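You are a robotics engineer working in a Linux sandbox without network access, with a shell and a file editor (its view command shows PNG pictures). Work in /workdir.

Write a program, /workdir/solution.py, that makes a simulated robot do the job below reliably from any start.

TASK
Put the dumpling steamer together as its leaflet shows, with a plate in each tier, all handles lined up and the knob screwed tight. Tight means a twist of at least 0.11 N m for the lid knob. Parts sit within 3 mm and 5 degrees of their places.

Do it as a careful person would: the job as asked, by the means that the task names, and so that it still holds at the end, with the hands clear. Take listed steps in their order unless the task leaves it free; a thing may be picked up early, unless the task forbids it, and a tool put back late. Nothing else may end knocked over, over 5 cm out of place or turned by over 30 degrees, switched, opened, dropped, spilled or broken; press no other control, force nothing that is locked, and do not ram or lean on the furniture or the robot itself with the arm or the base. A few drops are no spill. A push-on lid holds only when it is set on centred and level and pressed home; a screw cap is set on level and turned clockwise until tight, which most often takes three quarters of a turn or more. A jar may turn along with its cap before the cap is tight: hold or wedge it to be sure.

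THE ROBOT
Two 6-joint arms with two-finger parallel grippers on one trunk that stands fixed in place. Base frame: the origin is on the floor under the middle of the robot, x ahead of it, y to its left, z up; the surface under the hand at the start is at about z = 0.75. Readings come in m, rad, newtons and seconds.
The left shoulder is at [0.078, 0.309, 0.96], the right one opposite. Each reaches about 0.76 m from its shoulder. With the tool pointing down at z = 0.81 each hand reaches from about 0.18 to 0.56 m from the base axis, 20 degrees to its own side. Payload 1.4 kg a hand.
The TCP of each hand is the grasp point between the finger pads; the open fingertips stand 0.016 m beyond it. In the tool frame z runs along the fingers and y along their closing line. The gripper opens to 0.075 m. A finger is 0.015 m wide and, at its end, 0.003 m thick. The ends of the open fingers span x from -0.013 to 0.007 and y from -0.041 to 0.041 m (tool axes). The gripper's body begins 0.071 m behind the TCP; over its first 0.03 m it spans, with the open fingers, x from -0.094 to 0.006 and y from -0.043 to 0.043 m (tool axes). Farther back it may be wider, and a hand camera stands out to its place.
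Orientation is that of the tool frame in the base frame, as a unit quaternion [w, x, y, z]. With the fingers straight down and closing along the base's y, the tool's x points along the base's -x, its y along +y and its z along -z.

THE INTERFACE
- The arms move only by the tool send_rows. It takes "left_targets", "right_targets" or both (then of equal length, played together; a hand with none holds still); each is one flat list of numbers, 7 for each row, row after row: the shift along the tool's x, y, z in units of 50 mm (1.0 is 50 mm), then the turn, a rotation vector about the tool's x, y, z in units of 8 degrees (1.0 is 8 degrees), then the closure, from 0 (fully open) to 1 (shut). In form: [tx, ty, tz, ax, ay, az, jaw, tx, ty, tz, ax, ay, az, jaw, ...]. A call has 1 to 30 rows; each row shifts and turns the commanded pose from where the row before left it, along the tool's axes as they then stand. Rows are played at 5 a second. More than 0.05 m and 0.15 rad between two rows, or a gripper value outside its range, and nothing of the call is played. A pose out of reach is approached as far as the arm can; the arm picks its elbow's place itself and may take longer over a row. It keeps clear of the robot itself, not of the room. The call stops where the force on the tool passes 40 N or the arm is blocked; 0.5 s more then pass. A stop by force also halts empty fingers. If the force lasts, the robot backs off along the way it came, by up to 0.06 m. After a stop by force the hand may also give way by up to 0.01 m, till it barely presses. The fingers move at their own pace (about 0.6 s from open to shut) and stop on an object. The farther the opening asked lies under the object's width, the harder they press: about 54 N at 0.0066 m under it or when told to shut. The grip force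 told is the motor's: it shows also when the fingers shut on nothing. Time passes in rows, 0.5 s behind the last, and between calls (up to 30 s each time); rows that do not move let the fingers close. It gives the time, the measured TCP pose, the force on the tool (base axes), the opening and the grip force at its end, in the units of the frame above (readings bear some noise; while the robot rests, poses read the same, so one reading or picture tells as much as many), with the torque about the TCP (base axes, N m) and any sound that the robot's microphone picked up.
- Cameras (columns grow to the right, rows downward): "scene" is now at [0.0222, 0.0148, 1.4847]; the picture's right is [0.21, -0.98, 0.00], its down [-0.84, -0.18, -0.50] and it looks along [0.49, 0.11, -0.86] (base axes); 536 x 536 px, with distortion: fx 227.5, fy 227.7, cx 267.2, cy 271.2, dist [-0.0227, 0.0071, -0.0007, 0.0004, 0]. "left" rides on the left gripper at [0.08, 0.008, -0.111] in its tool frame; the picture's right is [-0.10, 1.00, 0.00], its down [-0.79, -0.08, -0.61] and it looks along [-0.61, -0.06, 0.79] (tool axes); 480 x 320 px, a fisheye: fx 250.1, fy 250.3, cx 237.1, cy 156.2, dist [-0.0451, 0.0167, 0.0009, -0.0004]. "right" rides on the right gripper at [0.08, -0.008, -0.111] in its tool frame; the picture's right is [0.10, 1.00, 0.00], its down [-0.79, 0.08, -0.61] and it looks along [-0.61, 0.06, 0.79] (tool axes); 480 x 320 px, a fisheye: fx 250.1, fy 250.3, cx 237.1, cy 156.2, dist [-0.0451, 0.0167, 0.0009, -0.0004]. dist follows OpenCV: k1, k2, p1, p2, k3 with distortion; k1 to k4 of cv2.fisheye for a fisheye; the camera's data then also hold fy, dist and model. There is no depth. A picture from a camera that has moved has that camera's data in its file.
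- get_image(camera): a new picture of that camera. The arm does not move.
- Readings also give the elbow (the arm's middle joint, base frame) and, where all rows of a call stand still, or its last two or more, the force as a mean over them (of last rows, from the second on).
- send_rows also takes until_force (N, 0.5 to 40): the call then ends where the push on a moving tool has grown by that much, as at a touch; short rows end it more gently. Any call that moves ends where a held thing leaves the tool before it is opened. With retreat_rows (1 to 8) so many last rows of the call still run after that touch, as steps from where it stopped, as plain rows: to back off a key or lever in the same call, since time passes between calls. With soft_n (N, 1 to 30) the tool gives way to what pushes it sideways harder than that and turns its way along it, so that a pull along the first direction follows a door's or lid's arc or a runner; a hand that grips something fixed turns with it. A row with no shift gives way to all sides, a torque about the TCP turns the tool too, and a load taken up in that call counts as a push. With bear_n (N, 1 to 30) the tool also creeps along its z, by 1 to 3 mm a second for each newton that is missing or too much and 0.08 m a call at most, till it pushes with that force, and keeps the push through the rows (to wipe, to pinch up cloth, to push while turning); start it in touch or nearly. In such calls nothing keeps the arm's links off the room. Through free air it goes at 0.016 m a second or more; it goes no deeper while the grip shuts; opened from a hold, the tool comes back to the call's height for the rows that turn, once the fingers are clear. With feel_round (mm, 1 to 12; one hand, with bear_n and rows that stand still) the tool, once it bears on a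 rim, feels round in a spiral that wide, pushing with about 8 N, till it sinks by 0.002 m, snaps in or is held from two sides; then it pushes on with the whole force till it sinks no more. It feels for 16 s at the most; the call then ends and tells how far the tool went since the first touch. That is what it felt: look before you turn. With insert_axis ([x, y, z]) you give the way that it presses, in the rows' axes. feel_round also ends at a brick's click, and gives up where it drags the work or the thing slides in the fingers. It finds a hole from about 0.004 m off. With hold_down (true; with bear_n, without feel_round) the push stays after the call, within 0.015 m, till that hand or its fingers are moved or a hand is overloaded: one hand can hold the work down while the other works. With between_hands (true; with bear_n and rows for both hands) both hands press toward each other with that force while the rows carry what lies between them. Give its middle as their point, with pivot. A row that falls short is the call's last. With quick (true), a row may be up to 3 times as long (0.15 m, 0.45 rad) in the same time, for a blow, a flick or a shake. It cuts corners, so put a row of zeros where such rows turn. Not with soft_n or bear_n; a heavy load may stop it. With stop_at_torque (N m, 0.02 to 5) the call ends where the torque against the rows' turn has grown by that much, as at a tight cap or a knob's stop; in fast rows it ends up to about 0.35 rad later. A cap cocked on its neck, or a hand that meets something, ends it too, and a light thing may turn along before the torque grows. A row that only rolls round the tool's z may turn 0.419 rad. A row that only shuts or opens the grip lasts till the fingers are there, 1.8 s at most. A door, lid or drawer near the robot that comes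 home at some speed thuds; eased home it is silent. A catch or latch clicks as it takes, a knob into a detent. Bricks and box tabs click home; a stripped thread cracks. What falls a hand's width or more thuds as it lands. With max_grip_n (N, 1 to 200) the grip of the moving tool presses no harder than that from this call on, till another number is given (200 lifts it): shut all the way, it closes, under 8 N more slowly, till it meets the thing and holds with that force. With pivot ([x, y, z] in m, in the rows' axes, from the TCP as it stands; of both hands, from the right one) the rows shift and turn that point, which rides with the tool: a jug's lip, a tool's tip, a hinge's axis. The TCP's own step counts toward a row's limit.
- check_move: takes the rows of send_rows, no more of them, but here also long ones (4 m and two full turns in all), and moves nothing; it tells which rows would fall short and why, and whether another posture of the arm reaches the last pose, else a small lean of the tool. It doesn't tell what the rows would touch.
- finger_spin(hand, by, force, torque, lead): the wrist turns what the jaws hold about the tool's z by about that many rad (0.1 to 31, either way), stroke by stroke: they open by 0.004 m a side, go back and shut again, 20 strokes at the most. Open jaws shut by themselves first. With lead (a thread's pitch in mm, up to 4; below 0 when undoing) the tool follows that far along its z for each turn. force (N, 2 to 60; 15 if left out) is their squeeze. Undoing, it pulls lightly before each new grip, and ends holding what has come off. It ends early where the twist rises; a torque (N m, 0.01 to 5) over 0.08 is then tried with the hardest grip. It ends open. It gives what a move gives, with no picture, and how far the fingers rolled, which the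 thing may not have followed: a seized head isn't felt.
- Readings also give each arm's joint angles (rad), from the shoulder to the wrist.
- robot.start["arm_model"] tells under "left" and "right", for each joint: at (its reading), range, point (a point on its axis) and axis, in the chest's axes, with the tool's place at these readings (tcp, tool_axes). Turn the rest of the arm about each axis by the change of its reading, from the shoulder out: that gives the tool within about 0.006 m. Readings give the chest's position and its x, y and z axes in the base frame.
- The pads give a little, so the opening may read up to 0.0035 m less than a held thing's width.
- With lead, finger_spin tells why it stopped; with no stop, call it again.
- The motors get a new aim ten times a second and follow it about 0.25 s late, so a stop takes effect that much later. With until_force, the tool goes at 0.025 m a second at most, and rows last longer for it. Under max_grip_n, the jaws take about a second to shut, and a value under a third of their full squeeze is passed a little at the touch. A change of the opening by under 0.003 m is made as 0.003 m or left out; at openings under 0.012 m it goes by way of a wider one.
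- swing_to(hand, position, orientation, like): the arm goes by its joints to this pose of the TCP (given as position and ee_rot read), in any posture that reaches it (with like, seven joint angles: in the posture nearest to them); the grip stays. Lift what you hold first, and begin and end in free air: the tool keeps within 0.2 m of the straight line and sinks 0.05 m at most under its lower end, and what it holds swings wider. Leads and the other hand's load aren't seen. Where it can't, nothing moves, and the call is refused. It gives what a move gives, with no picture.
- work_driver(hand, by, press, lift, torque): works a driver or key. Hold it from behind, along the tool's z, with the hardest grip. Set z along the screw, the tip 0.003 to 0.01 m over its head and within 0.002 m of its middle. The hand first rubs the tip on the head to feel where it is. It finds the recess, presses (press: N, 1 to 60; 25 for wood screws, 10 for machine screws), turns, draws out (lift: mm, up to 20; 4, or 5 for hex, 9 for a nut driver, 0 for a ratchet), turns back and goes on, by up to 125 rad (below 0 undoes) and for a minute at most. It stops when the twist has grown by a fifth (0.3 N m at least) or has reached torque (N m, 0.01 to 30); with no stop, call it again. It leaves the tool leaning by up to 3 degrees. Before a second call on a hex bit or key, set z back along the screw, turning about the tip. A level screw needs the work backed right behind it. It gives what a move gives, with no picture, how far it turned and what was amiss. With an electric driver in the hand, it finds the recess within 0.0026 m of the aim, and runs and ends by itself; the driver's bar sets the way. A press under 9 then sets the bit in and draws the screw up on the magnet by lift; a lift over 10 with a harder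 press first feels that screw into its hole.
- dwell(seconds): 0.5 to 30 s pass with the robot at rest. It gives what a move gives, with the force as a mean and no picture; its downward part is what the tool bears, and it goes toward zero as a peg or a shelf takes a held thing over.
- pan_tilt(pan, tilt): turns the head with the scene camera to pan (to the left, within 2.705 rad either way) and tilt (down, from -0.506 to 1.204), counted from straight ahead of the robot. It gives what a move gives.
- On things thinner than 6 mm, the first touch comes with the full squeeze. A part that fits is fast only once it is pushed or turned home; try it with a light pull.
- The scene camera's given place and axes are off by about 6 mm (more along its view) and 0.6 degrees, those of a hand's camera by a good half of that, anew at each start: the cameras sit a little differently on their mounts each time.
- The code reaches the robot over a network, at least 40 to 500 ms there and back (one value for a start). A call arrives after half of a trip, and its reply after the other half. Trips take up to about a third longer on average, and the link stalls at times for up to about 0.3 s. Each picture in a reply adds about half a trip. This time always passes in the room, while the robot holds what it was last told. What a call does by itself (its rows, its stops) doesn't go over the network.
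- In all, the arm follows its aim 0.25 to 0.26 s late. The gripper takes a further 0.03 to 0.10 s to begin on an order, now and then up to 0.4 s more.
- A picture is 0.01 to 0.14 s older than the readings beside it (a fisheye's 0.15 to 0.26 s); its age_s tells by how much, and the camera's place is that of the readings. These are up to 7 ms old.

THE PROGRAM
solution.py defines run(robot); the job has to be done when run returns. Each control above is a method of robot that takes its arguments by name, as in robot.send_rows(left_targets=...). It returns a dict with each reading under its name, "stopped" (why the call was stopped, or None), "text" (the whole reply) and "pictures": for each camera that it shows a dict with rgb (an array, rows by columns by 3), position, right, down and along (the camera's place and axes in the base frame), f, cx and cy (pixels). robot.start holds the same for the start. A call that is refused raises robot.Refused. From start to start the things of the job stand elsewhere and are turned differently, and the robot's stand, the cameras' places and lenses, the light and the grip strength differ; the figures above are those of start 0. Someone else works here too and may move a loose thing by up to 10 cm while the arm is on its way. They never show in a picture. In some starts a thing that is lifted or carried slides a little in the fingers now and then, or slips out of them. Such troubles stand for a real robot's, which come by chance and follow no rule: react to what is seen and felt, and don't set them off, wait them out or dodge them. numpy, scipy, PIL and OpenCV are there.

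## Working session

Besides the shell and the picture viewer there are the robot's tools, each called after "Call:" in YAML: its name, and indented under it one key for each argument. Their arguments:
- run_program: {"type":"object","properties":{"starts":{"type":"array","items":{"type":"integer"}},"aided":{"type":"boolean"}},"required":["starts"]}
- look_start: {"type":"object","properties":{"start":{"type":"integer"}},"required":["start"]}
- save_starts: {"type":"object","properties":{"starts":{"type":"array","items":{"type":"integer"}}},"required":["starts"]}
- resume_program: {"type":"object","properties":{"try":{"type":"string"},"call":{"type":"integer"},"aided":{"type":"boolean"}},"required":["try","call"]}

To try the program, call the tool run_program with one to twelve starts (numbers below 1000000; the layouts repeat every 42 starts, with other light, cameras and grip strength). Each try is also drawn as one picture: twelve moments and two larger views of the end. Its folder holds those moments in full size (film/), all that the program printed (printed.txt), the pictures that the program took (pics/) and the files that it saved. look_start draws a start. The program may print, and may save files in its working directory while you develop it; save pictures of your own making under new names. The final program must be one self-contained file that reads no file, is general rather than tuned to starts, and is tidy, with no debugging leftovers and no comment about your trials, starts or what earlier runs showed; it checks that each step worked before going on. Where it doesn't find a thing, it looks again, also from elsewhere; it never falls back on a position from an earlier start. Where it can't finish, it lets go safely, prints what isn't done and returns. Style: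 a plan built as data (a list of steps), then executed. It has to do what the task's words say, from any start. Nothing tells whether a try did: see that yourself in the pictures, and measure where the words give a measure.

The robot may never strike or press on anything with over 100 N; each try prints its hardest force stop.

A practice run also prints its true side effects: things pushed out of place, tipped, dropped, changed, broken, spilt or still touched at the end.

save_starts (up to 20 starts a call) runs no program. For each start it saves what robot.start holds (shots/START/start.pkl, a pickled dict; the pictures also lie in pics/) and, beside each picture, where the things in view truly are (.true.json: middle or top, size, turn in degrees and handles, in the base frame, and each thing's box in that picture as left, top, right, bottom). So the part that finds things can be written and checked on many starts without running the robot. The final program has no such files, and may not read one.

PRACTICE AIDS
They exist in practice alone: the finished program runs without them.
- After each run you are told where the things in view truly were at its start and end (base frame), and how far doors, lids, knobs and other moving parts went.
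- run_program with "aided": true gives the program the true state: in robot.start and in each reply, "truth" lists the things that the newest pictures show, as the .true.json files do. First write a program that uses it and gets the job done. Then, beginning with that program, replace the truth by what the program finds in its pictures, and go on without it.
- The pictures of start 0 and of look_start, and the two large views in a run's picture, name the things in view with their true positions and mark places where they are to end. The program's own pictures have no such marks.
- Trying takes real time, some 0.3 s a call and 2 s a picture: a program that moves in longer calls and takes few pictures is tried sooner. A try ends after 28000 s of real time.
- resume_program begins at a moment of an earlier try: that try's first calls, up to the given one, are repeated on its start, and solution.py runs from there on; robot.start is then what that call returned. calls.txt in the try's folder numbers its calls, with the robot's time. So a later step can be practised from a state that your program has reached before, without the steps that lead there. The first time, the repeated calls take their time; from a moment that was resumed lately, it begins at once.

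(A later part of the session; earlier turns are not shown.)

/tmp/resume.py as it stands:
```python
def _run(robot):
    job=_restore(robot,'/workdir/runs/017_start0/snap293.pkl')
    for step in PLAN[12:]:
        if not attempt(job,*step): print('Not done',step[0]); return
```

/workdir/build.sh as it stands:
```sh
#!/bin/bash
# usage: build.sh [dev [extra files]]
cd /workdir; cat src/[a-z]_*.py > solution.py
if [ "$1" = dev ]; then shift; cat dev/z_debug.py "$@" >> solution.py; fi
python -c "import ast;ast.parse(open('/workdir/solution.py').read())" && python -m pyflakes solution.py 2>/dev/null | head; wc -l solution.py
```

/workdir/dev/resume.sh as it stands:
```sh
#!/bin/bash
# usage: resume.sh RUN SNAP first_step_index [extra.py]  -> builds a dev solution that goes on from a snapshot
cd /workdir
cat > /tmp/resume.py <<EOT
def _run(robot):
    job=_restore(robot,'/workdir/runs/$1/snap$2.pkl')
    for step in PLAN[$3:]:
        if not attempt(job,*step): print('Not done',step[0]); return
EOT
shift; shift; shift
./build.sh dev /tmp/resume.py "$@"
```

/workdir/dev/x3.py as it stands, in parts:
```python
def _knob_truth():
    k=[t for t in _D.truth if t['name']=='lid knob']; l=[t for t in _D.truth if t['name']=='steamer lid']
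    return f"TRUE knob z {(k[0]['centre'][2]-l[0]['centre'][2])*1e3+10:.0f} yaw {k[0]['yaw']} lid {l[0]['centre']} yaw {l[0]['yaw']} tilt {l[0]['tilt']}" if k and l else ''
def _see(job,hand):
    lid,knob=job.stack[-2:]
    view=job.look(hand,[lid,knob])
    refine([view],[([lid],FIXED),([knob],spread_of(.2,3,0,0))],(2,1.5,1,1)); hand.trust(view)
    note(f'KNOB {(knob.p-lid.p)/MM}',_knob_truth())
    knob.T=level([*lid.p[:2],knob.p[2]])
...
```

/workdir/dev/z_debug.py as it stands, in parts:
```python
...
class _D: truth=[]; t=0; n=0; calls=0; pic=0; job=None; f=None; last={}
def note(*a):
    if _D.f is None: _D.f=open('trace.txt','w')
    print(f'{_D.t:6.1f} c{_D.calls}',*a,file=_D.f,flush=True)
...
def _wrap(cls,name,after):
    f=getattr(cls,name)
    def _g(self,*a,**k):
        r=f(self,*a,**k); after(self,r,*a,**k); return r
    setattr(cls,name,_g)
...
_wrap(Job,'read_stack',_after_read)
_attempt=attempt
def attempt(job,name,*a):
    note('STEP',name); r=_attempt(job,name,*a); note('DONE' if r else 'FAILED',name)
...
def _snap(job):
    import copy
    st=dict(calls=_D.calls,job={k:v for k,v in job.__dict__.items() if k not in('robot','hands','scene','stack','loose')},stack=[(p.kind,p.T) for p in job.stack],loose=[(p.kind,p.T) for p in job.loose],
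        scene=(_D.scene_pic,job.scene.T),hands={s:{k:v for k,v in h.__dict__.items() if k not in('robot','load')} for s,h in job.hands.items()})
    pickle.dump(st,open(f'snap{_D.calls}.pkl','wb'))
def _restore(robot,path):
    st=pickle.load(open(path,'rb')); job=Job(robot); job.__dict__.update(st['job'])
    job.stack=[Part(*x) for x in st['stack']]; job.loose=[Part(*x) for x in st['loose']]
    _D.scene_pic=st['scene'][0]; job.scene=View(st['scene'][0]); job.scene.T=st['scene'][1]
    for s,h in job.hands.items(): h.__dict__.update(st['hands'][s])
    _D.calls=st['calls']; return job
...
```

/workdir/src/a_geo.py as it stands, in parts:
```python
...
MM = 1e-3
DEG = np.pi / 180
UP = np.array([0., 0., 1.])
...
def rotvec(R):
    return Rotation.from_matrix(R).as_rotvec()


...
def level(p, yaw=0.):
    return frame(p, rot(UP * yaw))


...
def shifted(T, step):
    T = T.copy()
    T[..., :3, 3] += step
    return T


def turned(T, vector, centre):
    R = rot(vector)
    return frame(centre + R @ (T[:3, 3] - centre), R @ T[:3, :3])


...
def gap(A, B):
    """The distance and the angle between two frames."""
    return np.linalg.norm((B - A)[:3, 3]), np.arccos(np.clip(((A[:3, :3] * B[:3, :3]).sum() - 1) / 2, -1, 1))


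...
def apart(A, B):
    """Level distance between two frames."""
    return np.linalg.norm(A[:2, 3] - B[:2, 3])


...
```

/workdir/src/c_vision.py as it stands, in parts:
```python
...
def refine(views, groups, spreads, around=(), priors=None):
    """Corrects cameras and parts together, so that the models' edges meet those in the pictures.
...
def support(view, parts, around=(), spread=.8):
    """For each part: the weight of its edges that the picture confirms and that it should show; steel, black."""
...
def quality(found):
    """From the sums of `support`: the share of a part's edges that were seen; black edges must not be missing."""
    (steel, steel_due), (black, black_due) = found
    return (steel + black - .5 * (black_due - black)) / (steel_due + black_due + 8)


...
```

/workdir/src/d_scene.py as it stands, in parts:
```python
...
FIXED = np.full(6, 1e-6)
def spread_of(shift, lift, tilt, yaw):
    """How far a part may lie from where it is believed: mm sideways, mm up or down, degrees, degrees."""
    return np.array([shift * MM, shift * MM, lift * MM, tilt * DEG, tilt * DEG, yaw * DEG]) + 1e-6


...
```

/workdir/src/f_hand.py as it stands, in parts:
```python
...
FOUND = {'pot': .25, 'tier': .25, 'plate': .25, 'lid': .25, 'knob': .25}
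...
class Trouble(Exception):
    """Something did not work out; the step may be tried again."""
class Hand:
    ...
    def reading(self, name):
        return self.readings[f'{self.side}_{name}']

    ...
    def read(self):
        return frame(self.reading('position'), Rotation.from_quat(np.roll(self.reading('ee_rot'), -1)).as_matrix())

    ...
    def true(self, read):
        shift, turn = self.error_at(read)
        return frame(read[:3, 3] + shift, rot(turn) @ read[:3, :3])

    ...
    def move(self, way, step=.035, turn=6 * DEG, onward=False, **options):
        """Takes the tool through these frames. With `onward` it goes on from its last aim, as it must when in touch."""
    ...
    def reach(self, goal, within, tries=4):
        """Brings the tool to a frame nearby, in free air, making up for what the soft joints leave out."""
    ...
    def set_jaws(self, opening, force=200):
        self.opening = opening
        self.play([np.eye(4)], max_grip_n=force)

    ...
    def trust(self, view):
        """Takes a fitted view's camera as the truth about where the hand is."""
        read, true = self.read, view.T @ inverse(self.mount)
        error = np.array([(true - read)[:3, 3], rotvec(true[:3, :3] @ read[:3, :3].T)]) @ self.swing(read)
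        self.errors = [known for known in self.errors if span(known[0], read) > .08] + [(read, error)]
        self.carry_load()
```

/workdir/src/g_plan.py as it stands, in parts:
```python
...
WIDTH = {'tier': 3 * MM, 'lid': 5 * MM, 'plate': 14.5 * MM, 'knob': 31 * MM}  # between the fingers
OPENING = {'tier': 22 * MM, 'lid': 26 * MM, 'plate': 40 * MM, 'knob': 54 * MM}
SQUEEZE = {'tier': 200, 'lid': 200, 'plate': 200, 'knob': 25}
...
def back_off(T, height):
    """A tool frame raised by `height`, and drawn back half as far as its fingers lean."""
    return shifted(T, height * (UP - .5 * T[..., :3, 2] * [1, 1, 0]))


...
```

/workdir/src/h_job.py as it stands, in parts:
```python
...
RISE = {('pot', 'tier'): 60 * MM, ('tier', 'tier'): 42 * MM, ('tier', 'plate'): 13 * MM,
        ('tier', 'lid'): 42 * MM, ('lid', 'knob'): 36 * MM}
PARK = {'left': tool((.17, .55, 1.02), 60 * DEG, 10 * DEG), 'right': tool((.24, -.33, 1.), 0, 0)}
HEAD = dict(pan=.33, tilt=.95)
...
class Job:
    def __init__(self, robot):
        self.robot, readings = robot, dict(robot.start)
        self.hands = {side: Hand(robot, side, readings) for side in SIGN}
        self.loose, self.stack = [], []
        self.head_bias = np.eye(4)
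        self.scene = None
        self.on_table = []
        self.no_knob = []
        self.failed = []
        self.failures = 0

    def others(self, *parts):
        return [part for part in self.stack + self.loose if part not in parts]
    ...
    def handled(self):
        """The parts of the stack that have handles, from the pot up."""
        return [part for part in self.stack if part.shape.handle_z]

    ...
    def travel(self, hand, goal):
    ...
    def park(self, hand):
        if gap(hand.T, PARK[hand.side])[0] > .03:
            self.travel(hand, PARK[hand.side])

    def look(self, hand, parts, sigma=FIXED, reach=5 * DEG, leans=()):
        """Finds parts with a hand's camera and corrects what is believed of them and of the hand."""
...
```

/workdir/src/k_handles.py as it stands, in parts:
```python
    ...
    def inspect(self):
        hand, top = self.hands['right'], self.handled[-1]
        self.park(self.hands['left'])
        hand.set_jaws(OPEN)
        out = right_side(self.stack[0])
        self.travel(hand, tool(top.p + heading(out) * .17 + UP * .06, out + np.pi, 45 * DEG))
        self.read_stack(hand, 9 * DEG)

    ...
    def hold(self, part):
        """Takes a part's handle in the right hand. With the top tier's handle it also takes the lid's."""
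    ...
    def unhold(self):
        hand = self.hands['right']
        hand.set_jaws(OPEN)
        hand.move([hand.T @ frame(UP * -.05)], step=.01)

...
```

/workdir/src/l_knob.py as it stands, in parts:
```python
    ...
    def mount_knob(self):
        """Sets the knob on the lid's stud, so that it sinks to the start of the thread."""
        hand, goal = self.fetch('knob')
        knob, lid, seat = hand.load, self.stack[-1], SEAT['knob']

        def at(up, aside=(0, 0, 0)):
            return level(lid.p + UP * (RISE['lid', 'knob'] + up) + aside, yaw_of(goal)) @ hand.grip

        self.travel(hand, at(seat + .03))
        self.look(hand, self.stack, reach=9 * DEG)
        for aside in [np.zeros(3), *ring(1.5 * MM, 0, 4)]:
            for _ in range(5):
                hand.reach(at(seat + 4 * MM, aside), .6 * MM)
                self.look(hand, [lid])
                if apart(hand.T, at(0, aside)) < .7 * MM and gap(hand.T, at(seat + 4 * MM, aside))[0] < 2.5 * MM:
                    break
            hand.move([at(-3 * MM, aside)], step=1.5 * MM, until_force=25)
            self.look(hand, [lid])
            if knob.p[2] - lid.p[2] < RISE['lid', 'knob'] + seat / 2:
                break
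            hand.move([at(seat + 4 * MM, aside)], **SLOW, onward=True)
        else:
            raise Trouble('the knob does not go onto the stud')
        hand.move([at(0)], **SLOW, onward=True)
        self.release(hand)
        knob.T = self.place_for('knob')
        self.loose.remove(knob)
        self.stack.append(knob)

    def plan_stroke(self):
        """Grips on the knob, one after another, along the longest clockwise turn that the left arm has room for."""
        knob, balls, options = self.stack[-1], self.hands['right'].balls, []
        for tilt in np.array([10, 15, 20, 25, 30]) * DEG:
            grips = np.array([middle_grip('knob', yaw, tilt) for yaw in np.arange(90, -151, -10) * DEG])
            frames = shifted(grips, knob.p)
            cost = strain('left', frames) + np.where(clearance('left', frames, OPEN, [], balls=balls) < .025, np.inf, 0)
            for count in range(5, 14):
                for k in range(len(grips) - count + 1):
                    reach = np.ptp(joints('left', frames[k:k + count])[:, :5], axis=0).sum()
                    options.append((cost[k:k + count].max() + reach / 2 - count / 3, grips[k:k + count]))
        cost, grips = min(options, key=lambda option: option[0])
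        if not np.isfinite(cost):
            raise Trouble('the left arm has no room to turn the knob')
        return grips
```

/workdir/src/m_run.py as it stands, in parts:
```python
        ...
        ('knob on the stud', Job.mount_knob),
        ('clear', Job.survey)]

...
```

```bash
cd /workdir && ls runs/021_start0 | grep snap; cat > dev/x4.py <<'E'
exec(open('/workdir/dev/x3.py').read().split('def _run')[0])
def _run(robot):
    job=_restore(robot,'/workdir/runs/021_start0/snap467.pkl')
    hand,knob=job.hands['left'],job.stack[-1]
    grips=job.plan_stroke()
    hand.move(shifted(grips[::-1],knob.p)); _see(job,hand)
    hand.reach(shifted(grips[0],knob.p),1*MM)
    hand.set_jaws(0,30); _snap(job)
    T0=hand.true(hand.aim); r0=hand.read
    for a in range(2,62,2):
        hand.move([turned(T0,UP*-a*DEG,knob.p)],onward=True)
        robot.get_image(camera='left')
        note(f'A {a} read {-rotvec(hand.read[:3,:3]@r0[:3,:3].T)[2]/DEG:.1f} Tz {hand.reading("ft_torque")[2]:.2f} R {job.hands["right"].reading("contact_force")} w {hand.width/MM:.1f} {hand.reading("grip_force")}',_knob_truth())
    hand.set_jaws(OPENING['knob']); _see(job,hand)
E
./build.sh dev dev/x4.py
```

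```text
snap451.pkl
snap459.pkl
snap467.pkl
snap476.pkl
snap486.pkl
snap494.pkl
1742 solution.py
```

Call:
resume_program:
  try: "021_start0"
  call: 467
  aided: true

```text
start 0: the program ran to its end; ended at 894 s after 66 calls; force stops 0; side effects: st tier is still touched; st lid is still touched; picture: runs/022_start0/film.png
truly, at the start (base frame, m): steamer pot middle [0.407, 0.154, 0.785], turned -91.0 degrees; steamer tier middle [0.346, 0.393, 0.784], turned -59.0 degrees; perforated plate middle [0.316, -0.077, 0.77], turned 172.0 degrees; steamer tier middle [0.516, 0.403, 0.784], turned -59.0 degrees; perforated plate middle [0.575, -0.093, 0.768], turned 76.0 degrees; steamer tier middle [0.334, 0.582, 0.784], turned -59.0 degrees; perforated plate middle [0.296, -0.248, 0.77], turned -2.0 degrees; steamer lid middle [0.504, 0.593, 0.78], turned -59.0 degrees; lid knob middle [0.486, -0.266, 0.77], turned 155.0 degrees; plate board middle [0.389, -0.143, 0.754], turned -94.0 degrees; tier board middle [0.425, 0.493, 0.754], turned -87.0 degrees
truly, at the end (base frame, m): steamer pot middle [0.407, 0.154, 0.785], turned -92.0 degrees; steamer tier middle [0.41, 0.155, 0.878], turned -93.0 degrees; steamer tier middle [0.412, 0.156, 0.92], turned -96.0 degrees; steamer tier middle [0.409, 0.155, 0.836], turned -92.0 degrees; steamer lid middle [0.414, 0.155, 0.958], turned -97.0 degrees; lid knob middle [0.414, 0.155, 0.98], turned 161.0 degrees; plate board middle [0.389, -0.143, 0.754], turned -94.0 degrees; tier board middle [0.425, 0.493, 0.754], turned -87.0 degrees; steamer leaflet middle [0.81, 0.182, 0.883], turned -84.0 degrees
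time 893.4 calls 533 pics 32 cpu 3
```

```bash
cd /workdir && grep ' A \|KNOB\|TEXT\|TROUB\|Trace' runs/022_start0/trace.txt | cut -c1-190
```

```text
 847.6 c469 KNOB [ 0.0 -0.0 31.0] TRUE knob z 32 yaw -174.0 lid [0.407, 0.155, 0.958] yaw -92.0 tilt 0
 852.4 c473 A 2 read 1.7 Tz 0.09 R [0.5, 0.7, 0.1] w 30.9 26.8 TRUE knob z 32 yaw -176.0 lid [0.407, 0.155, 0.958] yaw -92.0 tilt 0
 853.8 c475 A 4 read 3.7 Tz 0.04 R [0.1, -0.7, -1.2] w 30.9 26.7 TRUE knob z 32 yaw -178.0 lid [0.407, 0.155, 0.958] yaw -92.0 tilt 0
 855.2 c477 A 6 read 5.4 Tz 0.08 R [2.1, -0.8, 0.3] w 30.9 26.6 TRUE knob z 32 yaw -180.0 lid [0.407, 0.155, 0.958] yaw -92.0 tilt 0
 856.5 c479 A 8 read 7.4 Tz 0.11 R [0.7, 0.6, 0.1] w 30.9 27.2 TRUE knob z 32 yaw 178.0 lid [0.407, 0.155, 0.958] yaw -92.0 tilt 0
 857.9 c481 A 10 read 9.3 Tz 0.20 R [-0.2, 0.0, 0.6] w 30.9 26.4 TRUE knob z 32 yaw 176.0 lid [0.407, 0.155, 0.958] yaw -92.0 tilt 0
 859.2 c483 A 12 read 10.9 Tz 0.19 R [0.7, -0.1, 0.1] w 30.9 27.0 TRUE knob z 32 yaw 175.0 lid [0.407, 0.155, 0.958] yaw -92.0 tilt 0
 860.5 c485 A 14 read 13.3 Tz 0.26 R [-0.2, -0.2, 0.2] w 30.9 26.6 TRUE knob z 32 yaw 173.0 lid [0.408, 0.155, 0.958] yaw -92.0 tilt 0
 861.9 c487 A 16 read 14.8 Tz 0.19 R [0.8, -0.8, -0.3] w 30.9 26.6 TRUE knob z 32 yaw 171.0 lid [0.408, 0.155, 0.958] yaw -93.0 tilt 0
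 863.2 c489 A 18 read 16.8 Tz 0.20 R [-0.6, -0.2, 0.3] w 30.9 26.9 TRUE knob z 32 yaw 169.0 lid [0.409, 0.155, 0.958] yaw -93.0 tilt 0
 864.6 c491 A 20 read 18.8 Tz 0.26 R [0.5, 0.7, 0.2] w 30.9 27.2 TRUE knob z 32 yaw 167.0 lid [0.409, 0.155, 0.958] yaw -93.0 tilt 0
 865.9 c493 A 22 read 20.8 Tz 0.18 R [-0.3, 0.4, 0.4] w 30.9 27.1 TRUE knob z 32 yaw 165.0 lid [0.409, 0.155, 0.958] yaw -93.0 tilt 0
 867.3 c495 A 24 read 21.5 Tz 0.64 R [0.3, 0.9, 0.3] w 30.9 27.1 TRUE knob z 32 yaw 165.0 lid [0.409, 0.155, 0.958] yaw -93.0 tilt 0
 868.6 c497 A 26 read 23.0 Tz 0.53 R [-0.1, 0.1, 0.8] w 30.9 26.5 TRUE knob z 32 yaw 164.0 lid [0.411, 0.155, 0.958] yaw -94.0 tilt 0
 870.0 c499 A 28 read 24.5 Tz 0.59 R [-0.7, 0.2, -0.1] w 30.9 27.0 TRUE knob z 32 yaw 164.0 lid [0.411, 0.155, 0.958] yaw -95.0 tilt 0
 871.3 c501 A 30 read 26.7 Tz 0.51 R [-1.8, -0.5, -1.1] w 30.7 26.3 TRUE knob z 32 yaw 164.0 lid [0.411, 0.155, 0.958] yaw -95.0 tilt 0
 873.2 c503 A 32 read 28.8 Tz 0.50 R [-0.3, 0.4, -0.1] w 30.7 31.5 TRUE knob z 32 yaw 163.0 lid [0.411, 0.155, 0.958] yaw -95.0 tilt 0
 874.5 c505 A 34 read 30.2 Tz 0.66 R [-0.4, 0.5, -0.4] w 30.7 32.3 TRUE knob z 32 yaw 163.0 lid [0.412, 0.155, 0.958] yaw -95.0 tilt 0
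 875.9 c507 A 36 read 31.2 Tz 0.80 R [-0.1, 0.9, -0.5] w 30.7 32.0 TRUE knob z 32 yaw 162.0 lid [0.413, 0.154, 0.958] yaw -96.0 tilt 0
 877.2 c509 A 38 read 32.7 Tz 0.95 R [0.1, 1.1, 0.5] w 30.7 32.4 TRUE knob z 32 yaw 161.0 lid [0.414, 0.155, 0.958] yaw -97.0 tilt 0
 878.5 c511 A 40 read 34.6 Tz 0.87 R [-3.9, -1.8, 0.1] w 30.7 32.6 TRUE knob z 32 yaw 161.0 lid [0.414, 0.155, 0.958] yaw -97.0 tilt 0
 879.9 c513 A 42 read 36.6 Tz 0.95 R [-1.5, 0.0, 0.3] w 30.9 33.5 TRUE knob z 32 yaw 161.0 lid [0.414, 0.155, 0.958] yaw -97.0 tilt 0
 881.2 c515 A 44 read 38.0 Tz 0.98 R [-1.4, -0.3, 0.9] w 30.9 33.3 TRUE knob z 33 yaw 161.0 lid [0.414, 0.155, 0.958] yaw -97.0 tilt 0
 882.6 c517 A 46 read 40.3 Tz 0.99 R [-2.0, 0.7, 0.3] w 30.9 33.7 TRUE knob z 32 yaw 161.0 lid [0.414, 0.155, 0.958] yaw -97.0 tilt 0
 883.9 c519 A 48 read 42.4 Tz 0.91 R [-0.8, 0.6, -0.3] w 30.9 33.5 TRUE knob z 33 yaw 161.0 lid [0.414, 0.155, 0.958] yaw -97.0 tilt 0
 885.3 c521 A 50 read 44.6 Tz 0.91 R [-1.4, 0.3, 0.8] w 30.9 33.3 TRUE knob z 33 yaw 161.0 lid [0.414, 0.155, 0.958] yaw -97.0 tilt 0
 886.6 c523 A 52 read 47.1 Tz 0.81 R [-1.7, 0.1, -0.2] w 30.7 33.3 TRUE knob z 32 yaw 161.0 lid [0.414, 0.155, 0.958] yaw -97.0 tilt 0
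 888.0 c525 A 54 read 49.4 Tz 0.72 R [-1.5, 0.2, -0.1] w 30.7 32.1 TRUE knob z 33 yaw 161.0 lid [0.414, 0.155, 0.958] yaw -97.0 tilt 0
 889.4 c527 A 56 read 50.8 Tz 0.82 R [-1.8, 0.5, 0.3] w 30.7 32.3 TRUE knob z 33 yaw 161.0 lid [0.414, 0.155, 0.958] yaw -97.0 tilt 0
 890.7 c529 A 58 read 52.2 Tz 0.93 R [-2.0, 0.6, 0.1] w 30.7 32.9 TRUE knob z 32 yaw 161.0 lid [0.414, 0.155, 0.958] yaw -97.0 tilt 0
 892.1 c531 A 60 read 54.1 Tz 1.13 R [-2.1, 0.1, 0.7] w 30.9 32.8 TRUE knob z 32 yaw 161.0 lid [0.414, 0.155, 0.958] yaw -97.0 tilt 0
 893.4 c533 KNOB [ 0.0  0.0 31.1] TRUE knob z 32 yaw 161.0 lid [0.414, 0.155, 0.958] yaw -97.0 tilt 0
```

```bash
cd /workdir && cat > dev/x4.py <<'E'
exec(open('/workdir/dev/x3.py').read().split('def _run')[0])
def _run(robot):
    job=_restore(robot,'/workdir/runs/021_start0/snap467.pkl')
    hand,knob=job.hands['left'],job.stack[-1]
    grips=job.plan_stroke()
    hand.move(shifted(grips[::-1],knob.p)); _see(job,hand)
    for n in range(3):
        hand.reach(shifted(grips[0],knob.p),1*MM)
        hand.set_jaws(0,25); r0=hand.read
        hand.move([shifted(grips[0],knob.p-UP*.008)],onward=True,step=.004)
        try: hand.move(shifted(grips[1:6],knob.p-UP*.008),onward=True,turn=2.01*DEG,stop_at_torque=.25)
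        except Trouble: pass
        robot.get_image(camera='left')
        note(f'A read {-rotvec(hand.read[:3,:3]@r0[:3,:3].T)[2]/DEG:.1f} Tz {hand.reading("ft_torque")[2]:.2f} F {hand.reading("contact_force")} w {hand.width/MM:.1f} {hand.reading("grip_force")}',_knob_truth())
        hand.set_jaws(OPENING['knob']); hand.move([shifted(grips[0],knob.p)]); _see(job,hand)
    job.unhold(); _see(job,hand)
    hand.reach(shifted(grips[0],knob.p),1*MM)
    hand.set_jaws(0,25); r0=hand.read
    for d in (0,.004,.008,.012):
      for a in range(3):
        hand.move([shifted(turned(hand.true(hand.aim),UP*-2*DEG,knob.p),-UP*.004*(a==0 and d>0))],onward=True)
        robot.get_image(camera='left')
        note(f'A free {d} read {-rotvec(hand.read[:3,:3]@r0[:3,:3].T)[2]/DEG:.1f} Tz {hand.reading("ft_torque")[2]:.2f} F {hand.reading("contact_force")}',_knob_truth())
E
./build.sh dev dev/x4.py
```

```text
1751 solution.py
```

Call:
resume_program:
  try: "021_start0"
  call: 467
  aided: true

```text
start 0: the program ran to its end; ended at 903 s after 55 calls; force stops 0; side effects: st knob is still touched; picture: runs/023_start0/film.png
truly, at the start (base frame, m): steamer pot middle [0.407, 0.154, 0.785], turned -91.0 degrees; steamer tier middle [0.346, 0.393, 0.784], turned -59.0 degrees; perforated plate middle [0.316, -0.077, 0.77], turned 172.0 degrees; steamer tier middle [0.516, 0.403, 0.784], turned -59.0 degrees; perforated plate middle [0.575, -0.093, 0.768], turned 76.0 degrees; steamer tier middle [0.334, 0.582, 0.784], turned -59.0 degrees; perforated plate middle [0.296, -0.248, 0.77], turned -2.0 degrees; steamer lid middle [0.504, 0.593, 0.78], turned -59.0 degrees; lid knob middle [0.486, -0.266, 0.77], turned 155.0 degrees; plate board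 middle [0.389, -0.143, 0.754], turned -94.0 degrees; tier board middle [0.425, 0.493, 0.754], turned -87.0 degrees
truly, at the end (base frame, m): steamer pot middle [0.407, 0.154, 0.785], turned -91.0 degrees; steamer tier middle [0.409, 0.155, 0.878], turned -92.0 degrees; steamer tier middle [0.407, 0.156, 0.92], turned -93.0 degrees; steamer tier middle [0.408, 0.155, 0.836], turned -92.0 degrees; steamer lid middle [0.409, 0.156, 0.958], turned -115.0 degrees; lid knob middle [0.409, 0.156, 0.98], turned 143.0 degrees; plate board middle [0.389, -0.143, 0.754], turned -94.0 degrees; tier board middle [0.425, 0.493, 0.754], turned -87.0 degrees; steamer leaflet middle [0.81, 0.182, 0.883], turned -84.0 degrees
time 903.0 calls 522 pics 20 cpu 3
```

```bash
cd /workdir && grep ' A \|KNOB\|TEXT\|Trace' runs/023_start0/trace.txt | grep -v "\['stops so far: .'\]" | cut -c1-220
```

```text
 847.5 c469 KNOB [ 0.0 -0.0 31.1] TRUE knob z 32 yaw -174.0 lid [0.407, 0.155, 0.958] yaw -92.0 tilt 0
 858.9 c473   TEXT ['stopped in row 13 (left hand): the torque grew by the amount asked; the commanded pose is now the measured one']
 858.9 c474 A read 23.1 Tz -0.07 F [0.4, 0.4, -0.1] w 30.7 26.8 TRUE knob z 32 yaw 165.0 lid [0.409, 0.154, 0.958] yaw -93.0 tilt 0
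 861.9 c477 KNOB [ 0.0 -0.0 31.0] TRUE knob z 32 yaw 165.0 lid [0.409, 0.154, 0.958] yaw -93.0 tilt 0
 868.2 c481   TEXT ['stopped in row 3 (left hand): the torque grew by the amount asked; the commanded pose is now the measured one']
 868.2 c482 A read 0.8 Tz -0.10 F [-3.2, 2.5, 0.2] w 30.9 21.3 TRUE knob z 32 yaw 166.0 lid [0.408, 0.155, 0.958] yaw -93.0 tilt 0
 870.6 c485 KNOB [ 0.0 -0.0 31.0] TRUE knob z 32 yaw 166.0 lid [0.408, 0.155, 0.958] yaw -93.0 tilt 0
 877.0 c489   TEXT ['stopped in row 3 (left hand): the torque grew by the amount asked; the commanded pose is now the measured one']
 877.0 c490 A read 0.8 Tz -0.03 F [-2.4, 1.4, 0.4] w 30.9 21.5 TRUE knob z 32 yaw 165.0 lid [0.409, 0.154, 0.958] yaw -93.0 tilt 0
 879.4 c493 KNOB [ 0.0 -0.0 30.9] TRUE knob z 32 yaw 165.0 lid [0.409, 0.154, 0.958] yaw -93.0 tilt 0
 883.2 c496 KNOB [ 0.0 -0.0 30.8] TRUE knob z 32 yaw 165.0 lid [0.409, 0.154, 0.958] yaw -93.0 tilt 0
 888.1 c500 A free 0 read 1.9 Tz 0.04 F [1.4, -1.3, 1.5] TRUE knob z 32 yaw 164.0 lid [0.409, 0.154, 0.958] yaw -95.0 tilt 0
 889.5 c502 A free 0 read 3.6 Tz 0.09 F [8.8, -6.7, 3.2] TRUE knob z 32 yaw 162.0 lid [0.409, 0.154, 0.958] yaw -96.0 tilt 0
 890.9 c504 A free 0 read 5.7 Tz 0.05 F [3.8, -3.2, 1.8] TRUE knob z 32 yaw 160.0 lid [0.409, 0.154, 0.958] yaw -98.0 tilt 0
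 892.2 c506 A free 0.004 read 8.1 Tz 0.03 F [6.1, -3.8, 4.6] TRUE knob z 32 yaw 157.0 lid [0.407, 0.154, 0.958] yaw -101.0 tilt 0
 893.6 c508 A free 0.004 read 10.1 Tz 0.09 F [2.6, -2.7, 3.2] TRUE knob z 32 yaw 155.0 lid [0.406, 0.154, 0.958] yaw -103.0 tilt 0
 894.9 c510 A free 0.004 read 11.7 Tz 0.07 F [0.8, -1.9, 2.9] TRUE knob z 32 yaw 154.0 lid [0.406, 0.154, 0.958] yaw -104.0 tilt 0
 896.3 c512 A free 0.008 read 14.0 Tz 0.12 F [0.9, -1.6, 4.9] TRUE knob z 32 yaw 151.0 lid [0.407, 0.154, 0.958] yaw -107.0 tilt 0
 897.6 c514 A free 0.008 read 15.7 Tz 0.06 F [1.1, -1.6, 3.6] TRUE knob z 32 yaw 150.0 lid [0.407, 0.154, 0.958] yaw -108.0 tilt 0
 898.9 c516 A free 0.008 read 17.5 Tz 0.11 F [1.1, -1.7, 3.5] TRUE knob z 32 yaw 148.0 lid [0.408, 0.155, 0.958] yaw -110.0 tilt 0
 900.3 c518 A free 0.012 read 19.5 Tz 0.20 F [0.5, -2.7, 6.3] TRUE knob z 32 yaw 146.0 lid [0.409, 0.156, 0.958] yaw -112.0 tilt 0
 901.6 c520 A free 0.012 read 21.4 Tz 0.18 F [-0.1, -1.7, 5.6] TRUE knob z 32 yaw 144.0 lid [0.409, 0.156, 0.958] yaw -114.0 tilt 0
 903.0 c522 A free 0.012 read 23.1 Tz 0.16 F [-3.4, -0.3, 1.4] TRUE knob z 32 yaw 143.0 lid [0.409, 0.156, 0.958] yaw -115.0 tilt 0
```

```bash
cd /workdir && python - <<'E'
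p='src/l_knob.py'; s=open(p).read()
s=s.replace('''                if apart(hand.T, at(0, aside)) < .7 * MM and gap(hand.T, at(seat + 4 * MM, aside))[0] < 2.5 * MM:
''','''                if apart(hand.T, at(0, aside)) < .8 * MM:
''').replace("hand.reach(at(seat + 4 * MM, aside), .6 * MM)","hand.reach(at(seat + 5 * MM, aside), .8 * MM, 2)")
s+='''
    def read_knob(self, hand, reach=5 * DEG):
        """Looks at lid and knob. Returns how high the knob stands on the lid."""
        lid, knob = self.stack[-2:]
        knob.T = level([*lid.p[:2], knob.p[2]])
        view = self.look(hand, [lid, knob], reach=reach)
        refine([view], [([lid], FIXED), ([knob], spread_of(0, 3, 0, 0))], (2, 1.5, 1, 1))
        if quality(support(view, [knob])[0]) < FOUND['knob']:
            raise Trouble('the knob is not on the lid')
        hand.trust(view)
        return knob.p[2] - lid.p[2]

    def stroke(self, hand, frames, slowly):
        """Grips the knob and turns it along these frames. Returns the angle, and whether the twist has ended it."""
        hand.reach(frames[0], 1 * MM, 2)
        hand.set_jaws(0, SQUEEZE['knob'])
        if abs(hand.width - WIDTH['knob']) > 3 * MM:
            raise Trouble('the left hand has missed the knob')
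        start = hand.read
        try:
            hand.move(shifted(frames[1:], UP * -2 * MM), turn=(2.1 if slowly else 5.1) * DEG, onward=True,
                      stop_at_torque=TWIST * (1 + self.failures / 5))
        except Trouble:
            if 'torque' not in hand.readings['stopped']:
                raise
        angle, stopped = gap(start, hand.read)[1], bool(hand.readings['stopped'])
        hand.set_jaws(OPENING['knob'])
        return angle, stopped

    def screw_knob(self):
        """The right hand holds the lid by its handle, and the left one turns the knob till the twist stops it twice."""
        hand, knob = self.hands['left'], self.stack[-1]
        self.inspect()
        self.hold(self.handled[-2])
        grips = self.plan_stroke()
        hand.set_jaws(OPENING['knob'])
        self.travel(hand, back_off(shifted(grips[-1], knob.p), .045))
        self.read_knob(hand, 9 * DEG)
        hand.reach(back_off(shifted(grips[-1], knob.p), .025), 2 * MM)
        for part_way in (grips[-1:], grips[:len(grips) // 2:-1]):
            self.read_knob(hand)
            hand.move(shifted(part_way, knob.p), step=4 * MM, until_force=20)
        self.read_knob(hand)
        at, was_stopped = len(grips) // 2, False
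        for _ in range(int(2 * THREAD / (STRIDE * (len(grips) - 1))) + 4):
            hand.move(shifted(grips[at::-1], knob.p))
            height = self.read_knob(hand)
            slowly = was_stopped or self.screwed + STRIDE * len(grips) > .95 * THREAD
            angle, stopped = self.stroke(hand, shifted(grips, knob.p), slowly)
            self.screwed += angle
            if stopped and was_stopped and angle < 5 * DEG:
                break
            at, was_stopped = min(int(angle / STRIDE), len(grips) - 1), stopped
        else:
            raise Trouble('the knob does not get tight')
        if self.screwed < .9 * THREAD and height > RISE['lid', 'knob'] - 3.5 * MM:
            raise Trouble('the knob jams before it is down')
        hand.move([back_off(hand.T, .012), back_off(hand.T, .05)], step=.008)
        self.park(hand)
        self.unhold()
'''
s=s.replace("np.arange(90, -151, -10) * DEG])","np.arange(90 * DEG, -151 * DEG, -STRIDE)])")
open(p,'w').write(s)
p='src/h_job.py'; s=open(p).read()
s=s.replace("PARK = {","""THREAD = 4 * 2 * np.pi    # how far the knob turns on its stud
STRIDE = 10 * DEG         # between the grips along a stroke
TWIST = .25               # N m at which the knob is left; it counts as tight from 0.11
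PARK = {""")
s=s.replace("        self.failures = 0\n","        self.failures = 0\n        self.screwed = 0.\n")
open(p,'w').write(s)
p='src/m_run.py'; s=open(p).read()
s=s.replace("""        ('clear', Job.survey)]""","""        ('screw the knob tight', Job.screw_knob),
        ('line up all handles', Job.line_up),
        ('hands clear', Job.survey)]""")
open(p,'w').write(s)
p='dev/z_debug.py'; s=open(p).read()
s=s.replace("_attempt=attempt\n",'''def _knob_truth():
    k=[t for t in _D.truth if t['name']=='lid knob']; l=[t for t in _D.truth if t['name']=='steamer lid']
    return f"TRUE knob z {(k[0]['centre'][2]-l[0]['centre'][2])*1e3+10:.0f} rel yaw {(k[0]['yaw']-l[0]['yaw'])%360:.0f} lid {l[0]['centre']} yaw {l[0]['yaw']} tilt {l[0]['tilt']}" if k and l else ''
_wrap(Job,'read_knob',lambda j,r,*a:note(f'KNOB {r/MM:.1f} screwed {j.screwed/DEG:.0f}',_knob_truth()))
_wrap(Job,'stroke',lambda j,r,*a:note(f'STROKE {r[0]/DEG:.0f} {r[1]}'))
_wrap(Job,'plan_stroke',lambda j,g:note('STROKEPLAN',len(g),np.arccos(-g[0,2,2])/DEG,np.arctan2(-g[[0,-1],0,1],g[[0,-1],1,1])/DEG))
_attempt=attempt
''')
open(p,'w').write(s)
E
dev/resume.sh 017_start20 225 12
```

```text
1804 solution.py
```

```bash
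cd /workdir && dev/resume.sh 017_start13 262 12
```

```text
1804 solution.py
```

Call:
resume_program:
  try: "017_start13"
  call: 262
  aided: true

```text
start 13: the program ran to its end; ended at 838 s after 147 calls; force stops 0; side effects: none; picture: runs/024_start13/film.png
truly, at the start (base frame, m): steamer pot middle [0.366, 0.102, 0.785], turned -92.0 degrees; steamer tier middle [0.265, 0.34, 0.784], turned -62.0 degrees; perforated plate middle [0.274, -0.137, 0.77], turned -85.0 degrees; steamer tier middle [0.435, 0.34, 0.784], turned -62.0 degrees; perforated plate middle [0.451, -0.115, 0.77], turned -85.0 degrees; steamer tier middle [0.265, 0.53, 0.784], turned -62.0 degrees; perforated plate middle [0.453, -0.317, 0.77], turned 53.0 degrees; steamer lid middle [0.435, 0.53, 0.78], turned -62.0 degrees; lid knob middle [0.534, 0.08, 0.762], turned 44.0 degrees; tier board middle [0.35, 0.435, 0.754], turned -90.0 degrees; plate board middle [0.376, -0.203, 0.754], turned -85.0 degrees
truly, at the end (base frame, m): steamer pot middle [0.366, 0.102, 0.785], turned -92.0 degrees; steamer tier middle [0.367, 0.103, 0.878], turned -94.0 degrees; steamer tier middle [0.367, 0.103, 0.836], turned -92.0 degrees; steamer tier middle [0.367, 0.105, 0.92], turned -92.0 degrees; steamer lid middle [0.368, 0.104, 0.958], turned -93.0 degrees; lid knob middle [0.368, 0.104, 0.98], turned 40.0 degrees; plate board middle [0.376, -0.203, 0.754], turned -85.0 degrees; tier board middle [0.35, 0.435, 0.754], turned -90.0 degrees
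time 837.4 calls 409 pics 35 cpu 29
```

```bash
cd /workdir && grep 'STEP\|PLAN\|KNOB\|STROKE\|TROUB\|TEXT\|Trace\|STACK\|mount_knob<attempt n' runs/024_start13/trace.txt | grep -v "\['stops so far: .'\]" | cut -c1-200
```

```text
   0.0 c262 STEP knob on the stud
 466.8 c264 PLAN knob left final True cost 0.2 from [530.0  80.0 754.0] to [369.0 102.0 972.0] tilt 25 yaw -50 -> -52
 506.2 c288 left mount_knob<attempt n1 to [365 106 999] off [-0.3 -0.7  2.0] 0.3 F [ 2.5 -1.0  0.4] Tz 0.00 TRUE knob-lid [ 0.0  0.0 37.0] yaw -49 tilt 2 EST [-0.3 -0.7 35.0] yaw 88.4 tilt 0.1
 507.9 c290 left mount_knob<attempt n1 to [ 366  105 1001] off [ 0.1 -0.7  1.3] 0.1 F [ 3.2 -1.2  2.6] Tz 0.02 TRUE knob-lid [ 0.0  0.0 40.0] yaw -48 tilt 3 EST [ 0.1 -0.7 37.3] yaw 88.5 tilt 0.1
 511.2 c292 STEP screw the knob tight
 521.3 c296     STACK est t(1.1,-0.7;0.1) t(1.2,1.4;-0.1) t(1.8,0.8;1.0) l(2.5,2.4;0.7) TRUE t(1,1;0) t(1,2;0) t(1,1;1) l(2,3;1) k(2,3;-47) pot [0.366, 0.102] -92.0
 526.5 c298     STACK est t(1.1,-0.9;-0.5) t(1.1,1.6;0.1) t(1.5,0.9;1.0) l(3.0,2.3;0.4) TRUE t(1,1;0) t(1,2;0) t(1,1;1) l(2,3;1) k(2,3;-47) pot [0.366, 0.102] -92.0
 533.7 c301     STACK est t(1.0,-0.5;0.5) t(0.9,2.1;0.3) t(1.5,0.1;1.0) l(3.4,2.2;0.1) TRUE t(1,1;0) t(1,2;0) t(1,1;1) l(2,3;1) k(2,3;-47) pot [0.366, 0.102] -92.0
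 537.0 c303     STACK est t(1.0,-0.4;0.7) t(0.8,1.8;0.3) t(1.2,0.1;1.1) l(3.6,2.4;-0.2) TRUE t(1,1;0) t(1,2;0) t(1,1;1) l(2,3;1) k(2,3;-47) pot [0.366, 0.102] -92.0
 542.9 c304 STROKEPLAN 13 24.99999999999999 [ 30.0 -90.0]
 550.0 c307 KNOB 33.8 screwed 0 TRUE knob z 36 rel yaw 132 lid [0.367, 0.104, 0.958] yaw -91.0 tilt 0
 552.3 c309 KNOB 33.9 screwed 0 TRUE knob z 36 rel yaw 132 lid [0.367, 0.104, 0.958] yaw -91.0 tilt 0
 555.4 c311 KNOB 34.0 screwed 0 TRUE knob z 36 rel yaw 132 lid [0.367, 0.104, 0.958] yaw -91.0 tilt 0
 559.3 c313 KNOB 34.8 screwed 0 TRUE knob z 36 rel yaw 132 lid [0.367, 0.104, 0.958] yaw -91.0 tilt 0
 564.0 c315 KNOB 34.9 screwed 0 TRUE knob z 36 rel yaw 132 lid [0.367, 0.104, 0.958] yaw -91.0 tilt 0
 577.2 c318 STROKE 120 False
 583.2 c320 KNOB 34.8 screwed 120 TRUE knob z 36 rel yaw 13 lid [0.368, 0.104, 0.958] yaw -92.0 tilt 0
 594.3 c324 STROKE 119 False
 600.1 c326 KNOB 34.3 screwed 240 TRUE knob z 35 rel yaw 254 lid [0.368, 0.104, 0.958] yaw -92.0 tilt 0
 613.7 c331 STROKE 119 False
 619.5 c333 KNOB 33.9 screwed 359 TRUE knob z 35 rel yaw 135 lid [0.368, 0.104, 0.958] yaw -92.0 tilt 0
 631.4 c337 STROKE 120 False
 637.2 c339 KNOB 33.5 screwed 479 TRUE knob z 35 rel yaw 15 lid [0.368, 0.104, 0.958] yaw -92.0 tilt 0
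 652.3 c344 STROKE 119 False
 658.1 c346 KNOB 33.3 screwed 598 TRUE knob z 34 rel yaw 256 lid [0.368, 0.104, 0.958] yaw -92.0 tilt 0
 669.3 c350 STROKE 119 False
 675.0 c352 KNOB 33.1 screwed 717 TRUE knob z 34 rel yaw 138 lid [0.368, 0.104, 0.958] yaw -92.0 tilt 0
 688.6 c356 STROKE 120 False
 694.3 c358 KNOB 32.6 screwed 837 TRUE knob z 34 rel yaw 18 lid [0.368, 0.103, 0.958] yaw -92.0 tilt 0
 707.6 c363 STROKE 119 False
 713.4 c365 KNOB 32.2 screwed 956 TRUE knob z 34 rel yaw 260 lid [0.368, 0.103, 0.958] yaw -92.0 tilt 0
 724.5 c368 STROKE 119 False
 730.3 c370 KNOB 32.0 screwed 1075 TRUE knob z 33 rel yaw 141 lid [0.368, 0.103, 0.958] yaw -92.0 tilt 0
 743.1 c373 STROKE 119 False
 748.8 c375 KNOB 31.6 screwed 1194 TRUE knob z 33 rel yaw 22 lid [0.368, 0.103, 0.958] yaw -92.0 tilt 0
 761.9 c380 STROKE 119 False
 767.6 c382 KNOB 31.3 screwed 1313 TRUE knob z 32 rel yaw 263 lid [0.368, 0.103, 0.958] yaw -92.0 tilt 0
 795.0 c389 STROKE 119 False
 800.8 c391 KNOB 30.9 screwed 1433 TRUE knob z 32 rel yaw 145 lid [0.368, 0.103, 0.958] yaw -93.0 tilt 0
 808.5 c394   TEXT ['stopped in row 9 (left hand): the torque grew by the amount asked; the commanded pose is now the measured one']
 808.5 c394 TROUBLE the left hand stopped in row 9 (left hand): the torque grew by the amount asked; the commanded pose is now the measured one play<move<stroke
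 809.6 c395 STROKE 13 True
 811.2 c397 KNOB 31.0 screwed 1446 TRUE knob z 32 rel yaw 133 lid [0.368, 0.104, 0.958] yaw -93.0 tilt 0
 815.5 c399   TEXT ['stopped in row 3 (left hand): the torque grew by the amount asked; the commanded pose is now the measured one']
 815.5 c399 TROUBLE the left hand stopped in row 3 (left hand): the torque grew by the amount asked; the commanded pose is now the measured one play<move<stroke
 816.6 c400 STROKE 1 True
 826.3 c404 STEP line up all handles
 829.2 c407     STACK est t(0.7,-0.3;-0.1) t(1.2,1.4;-1.9) t(1.7,0.7;-0.0) l(4.0,2.0;-1.6) TRUE t(1,1;0) t(1,1;-2) t(1,3;0) l(2,2;-1) k(2,2;-48) pot [0.366, 0.102] -92.0
 829.2 c407 STEP hands clear
```

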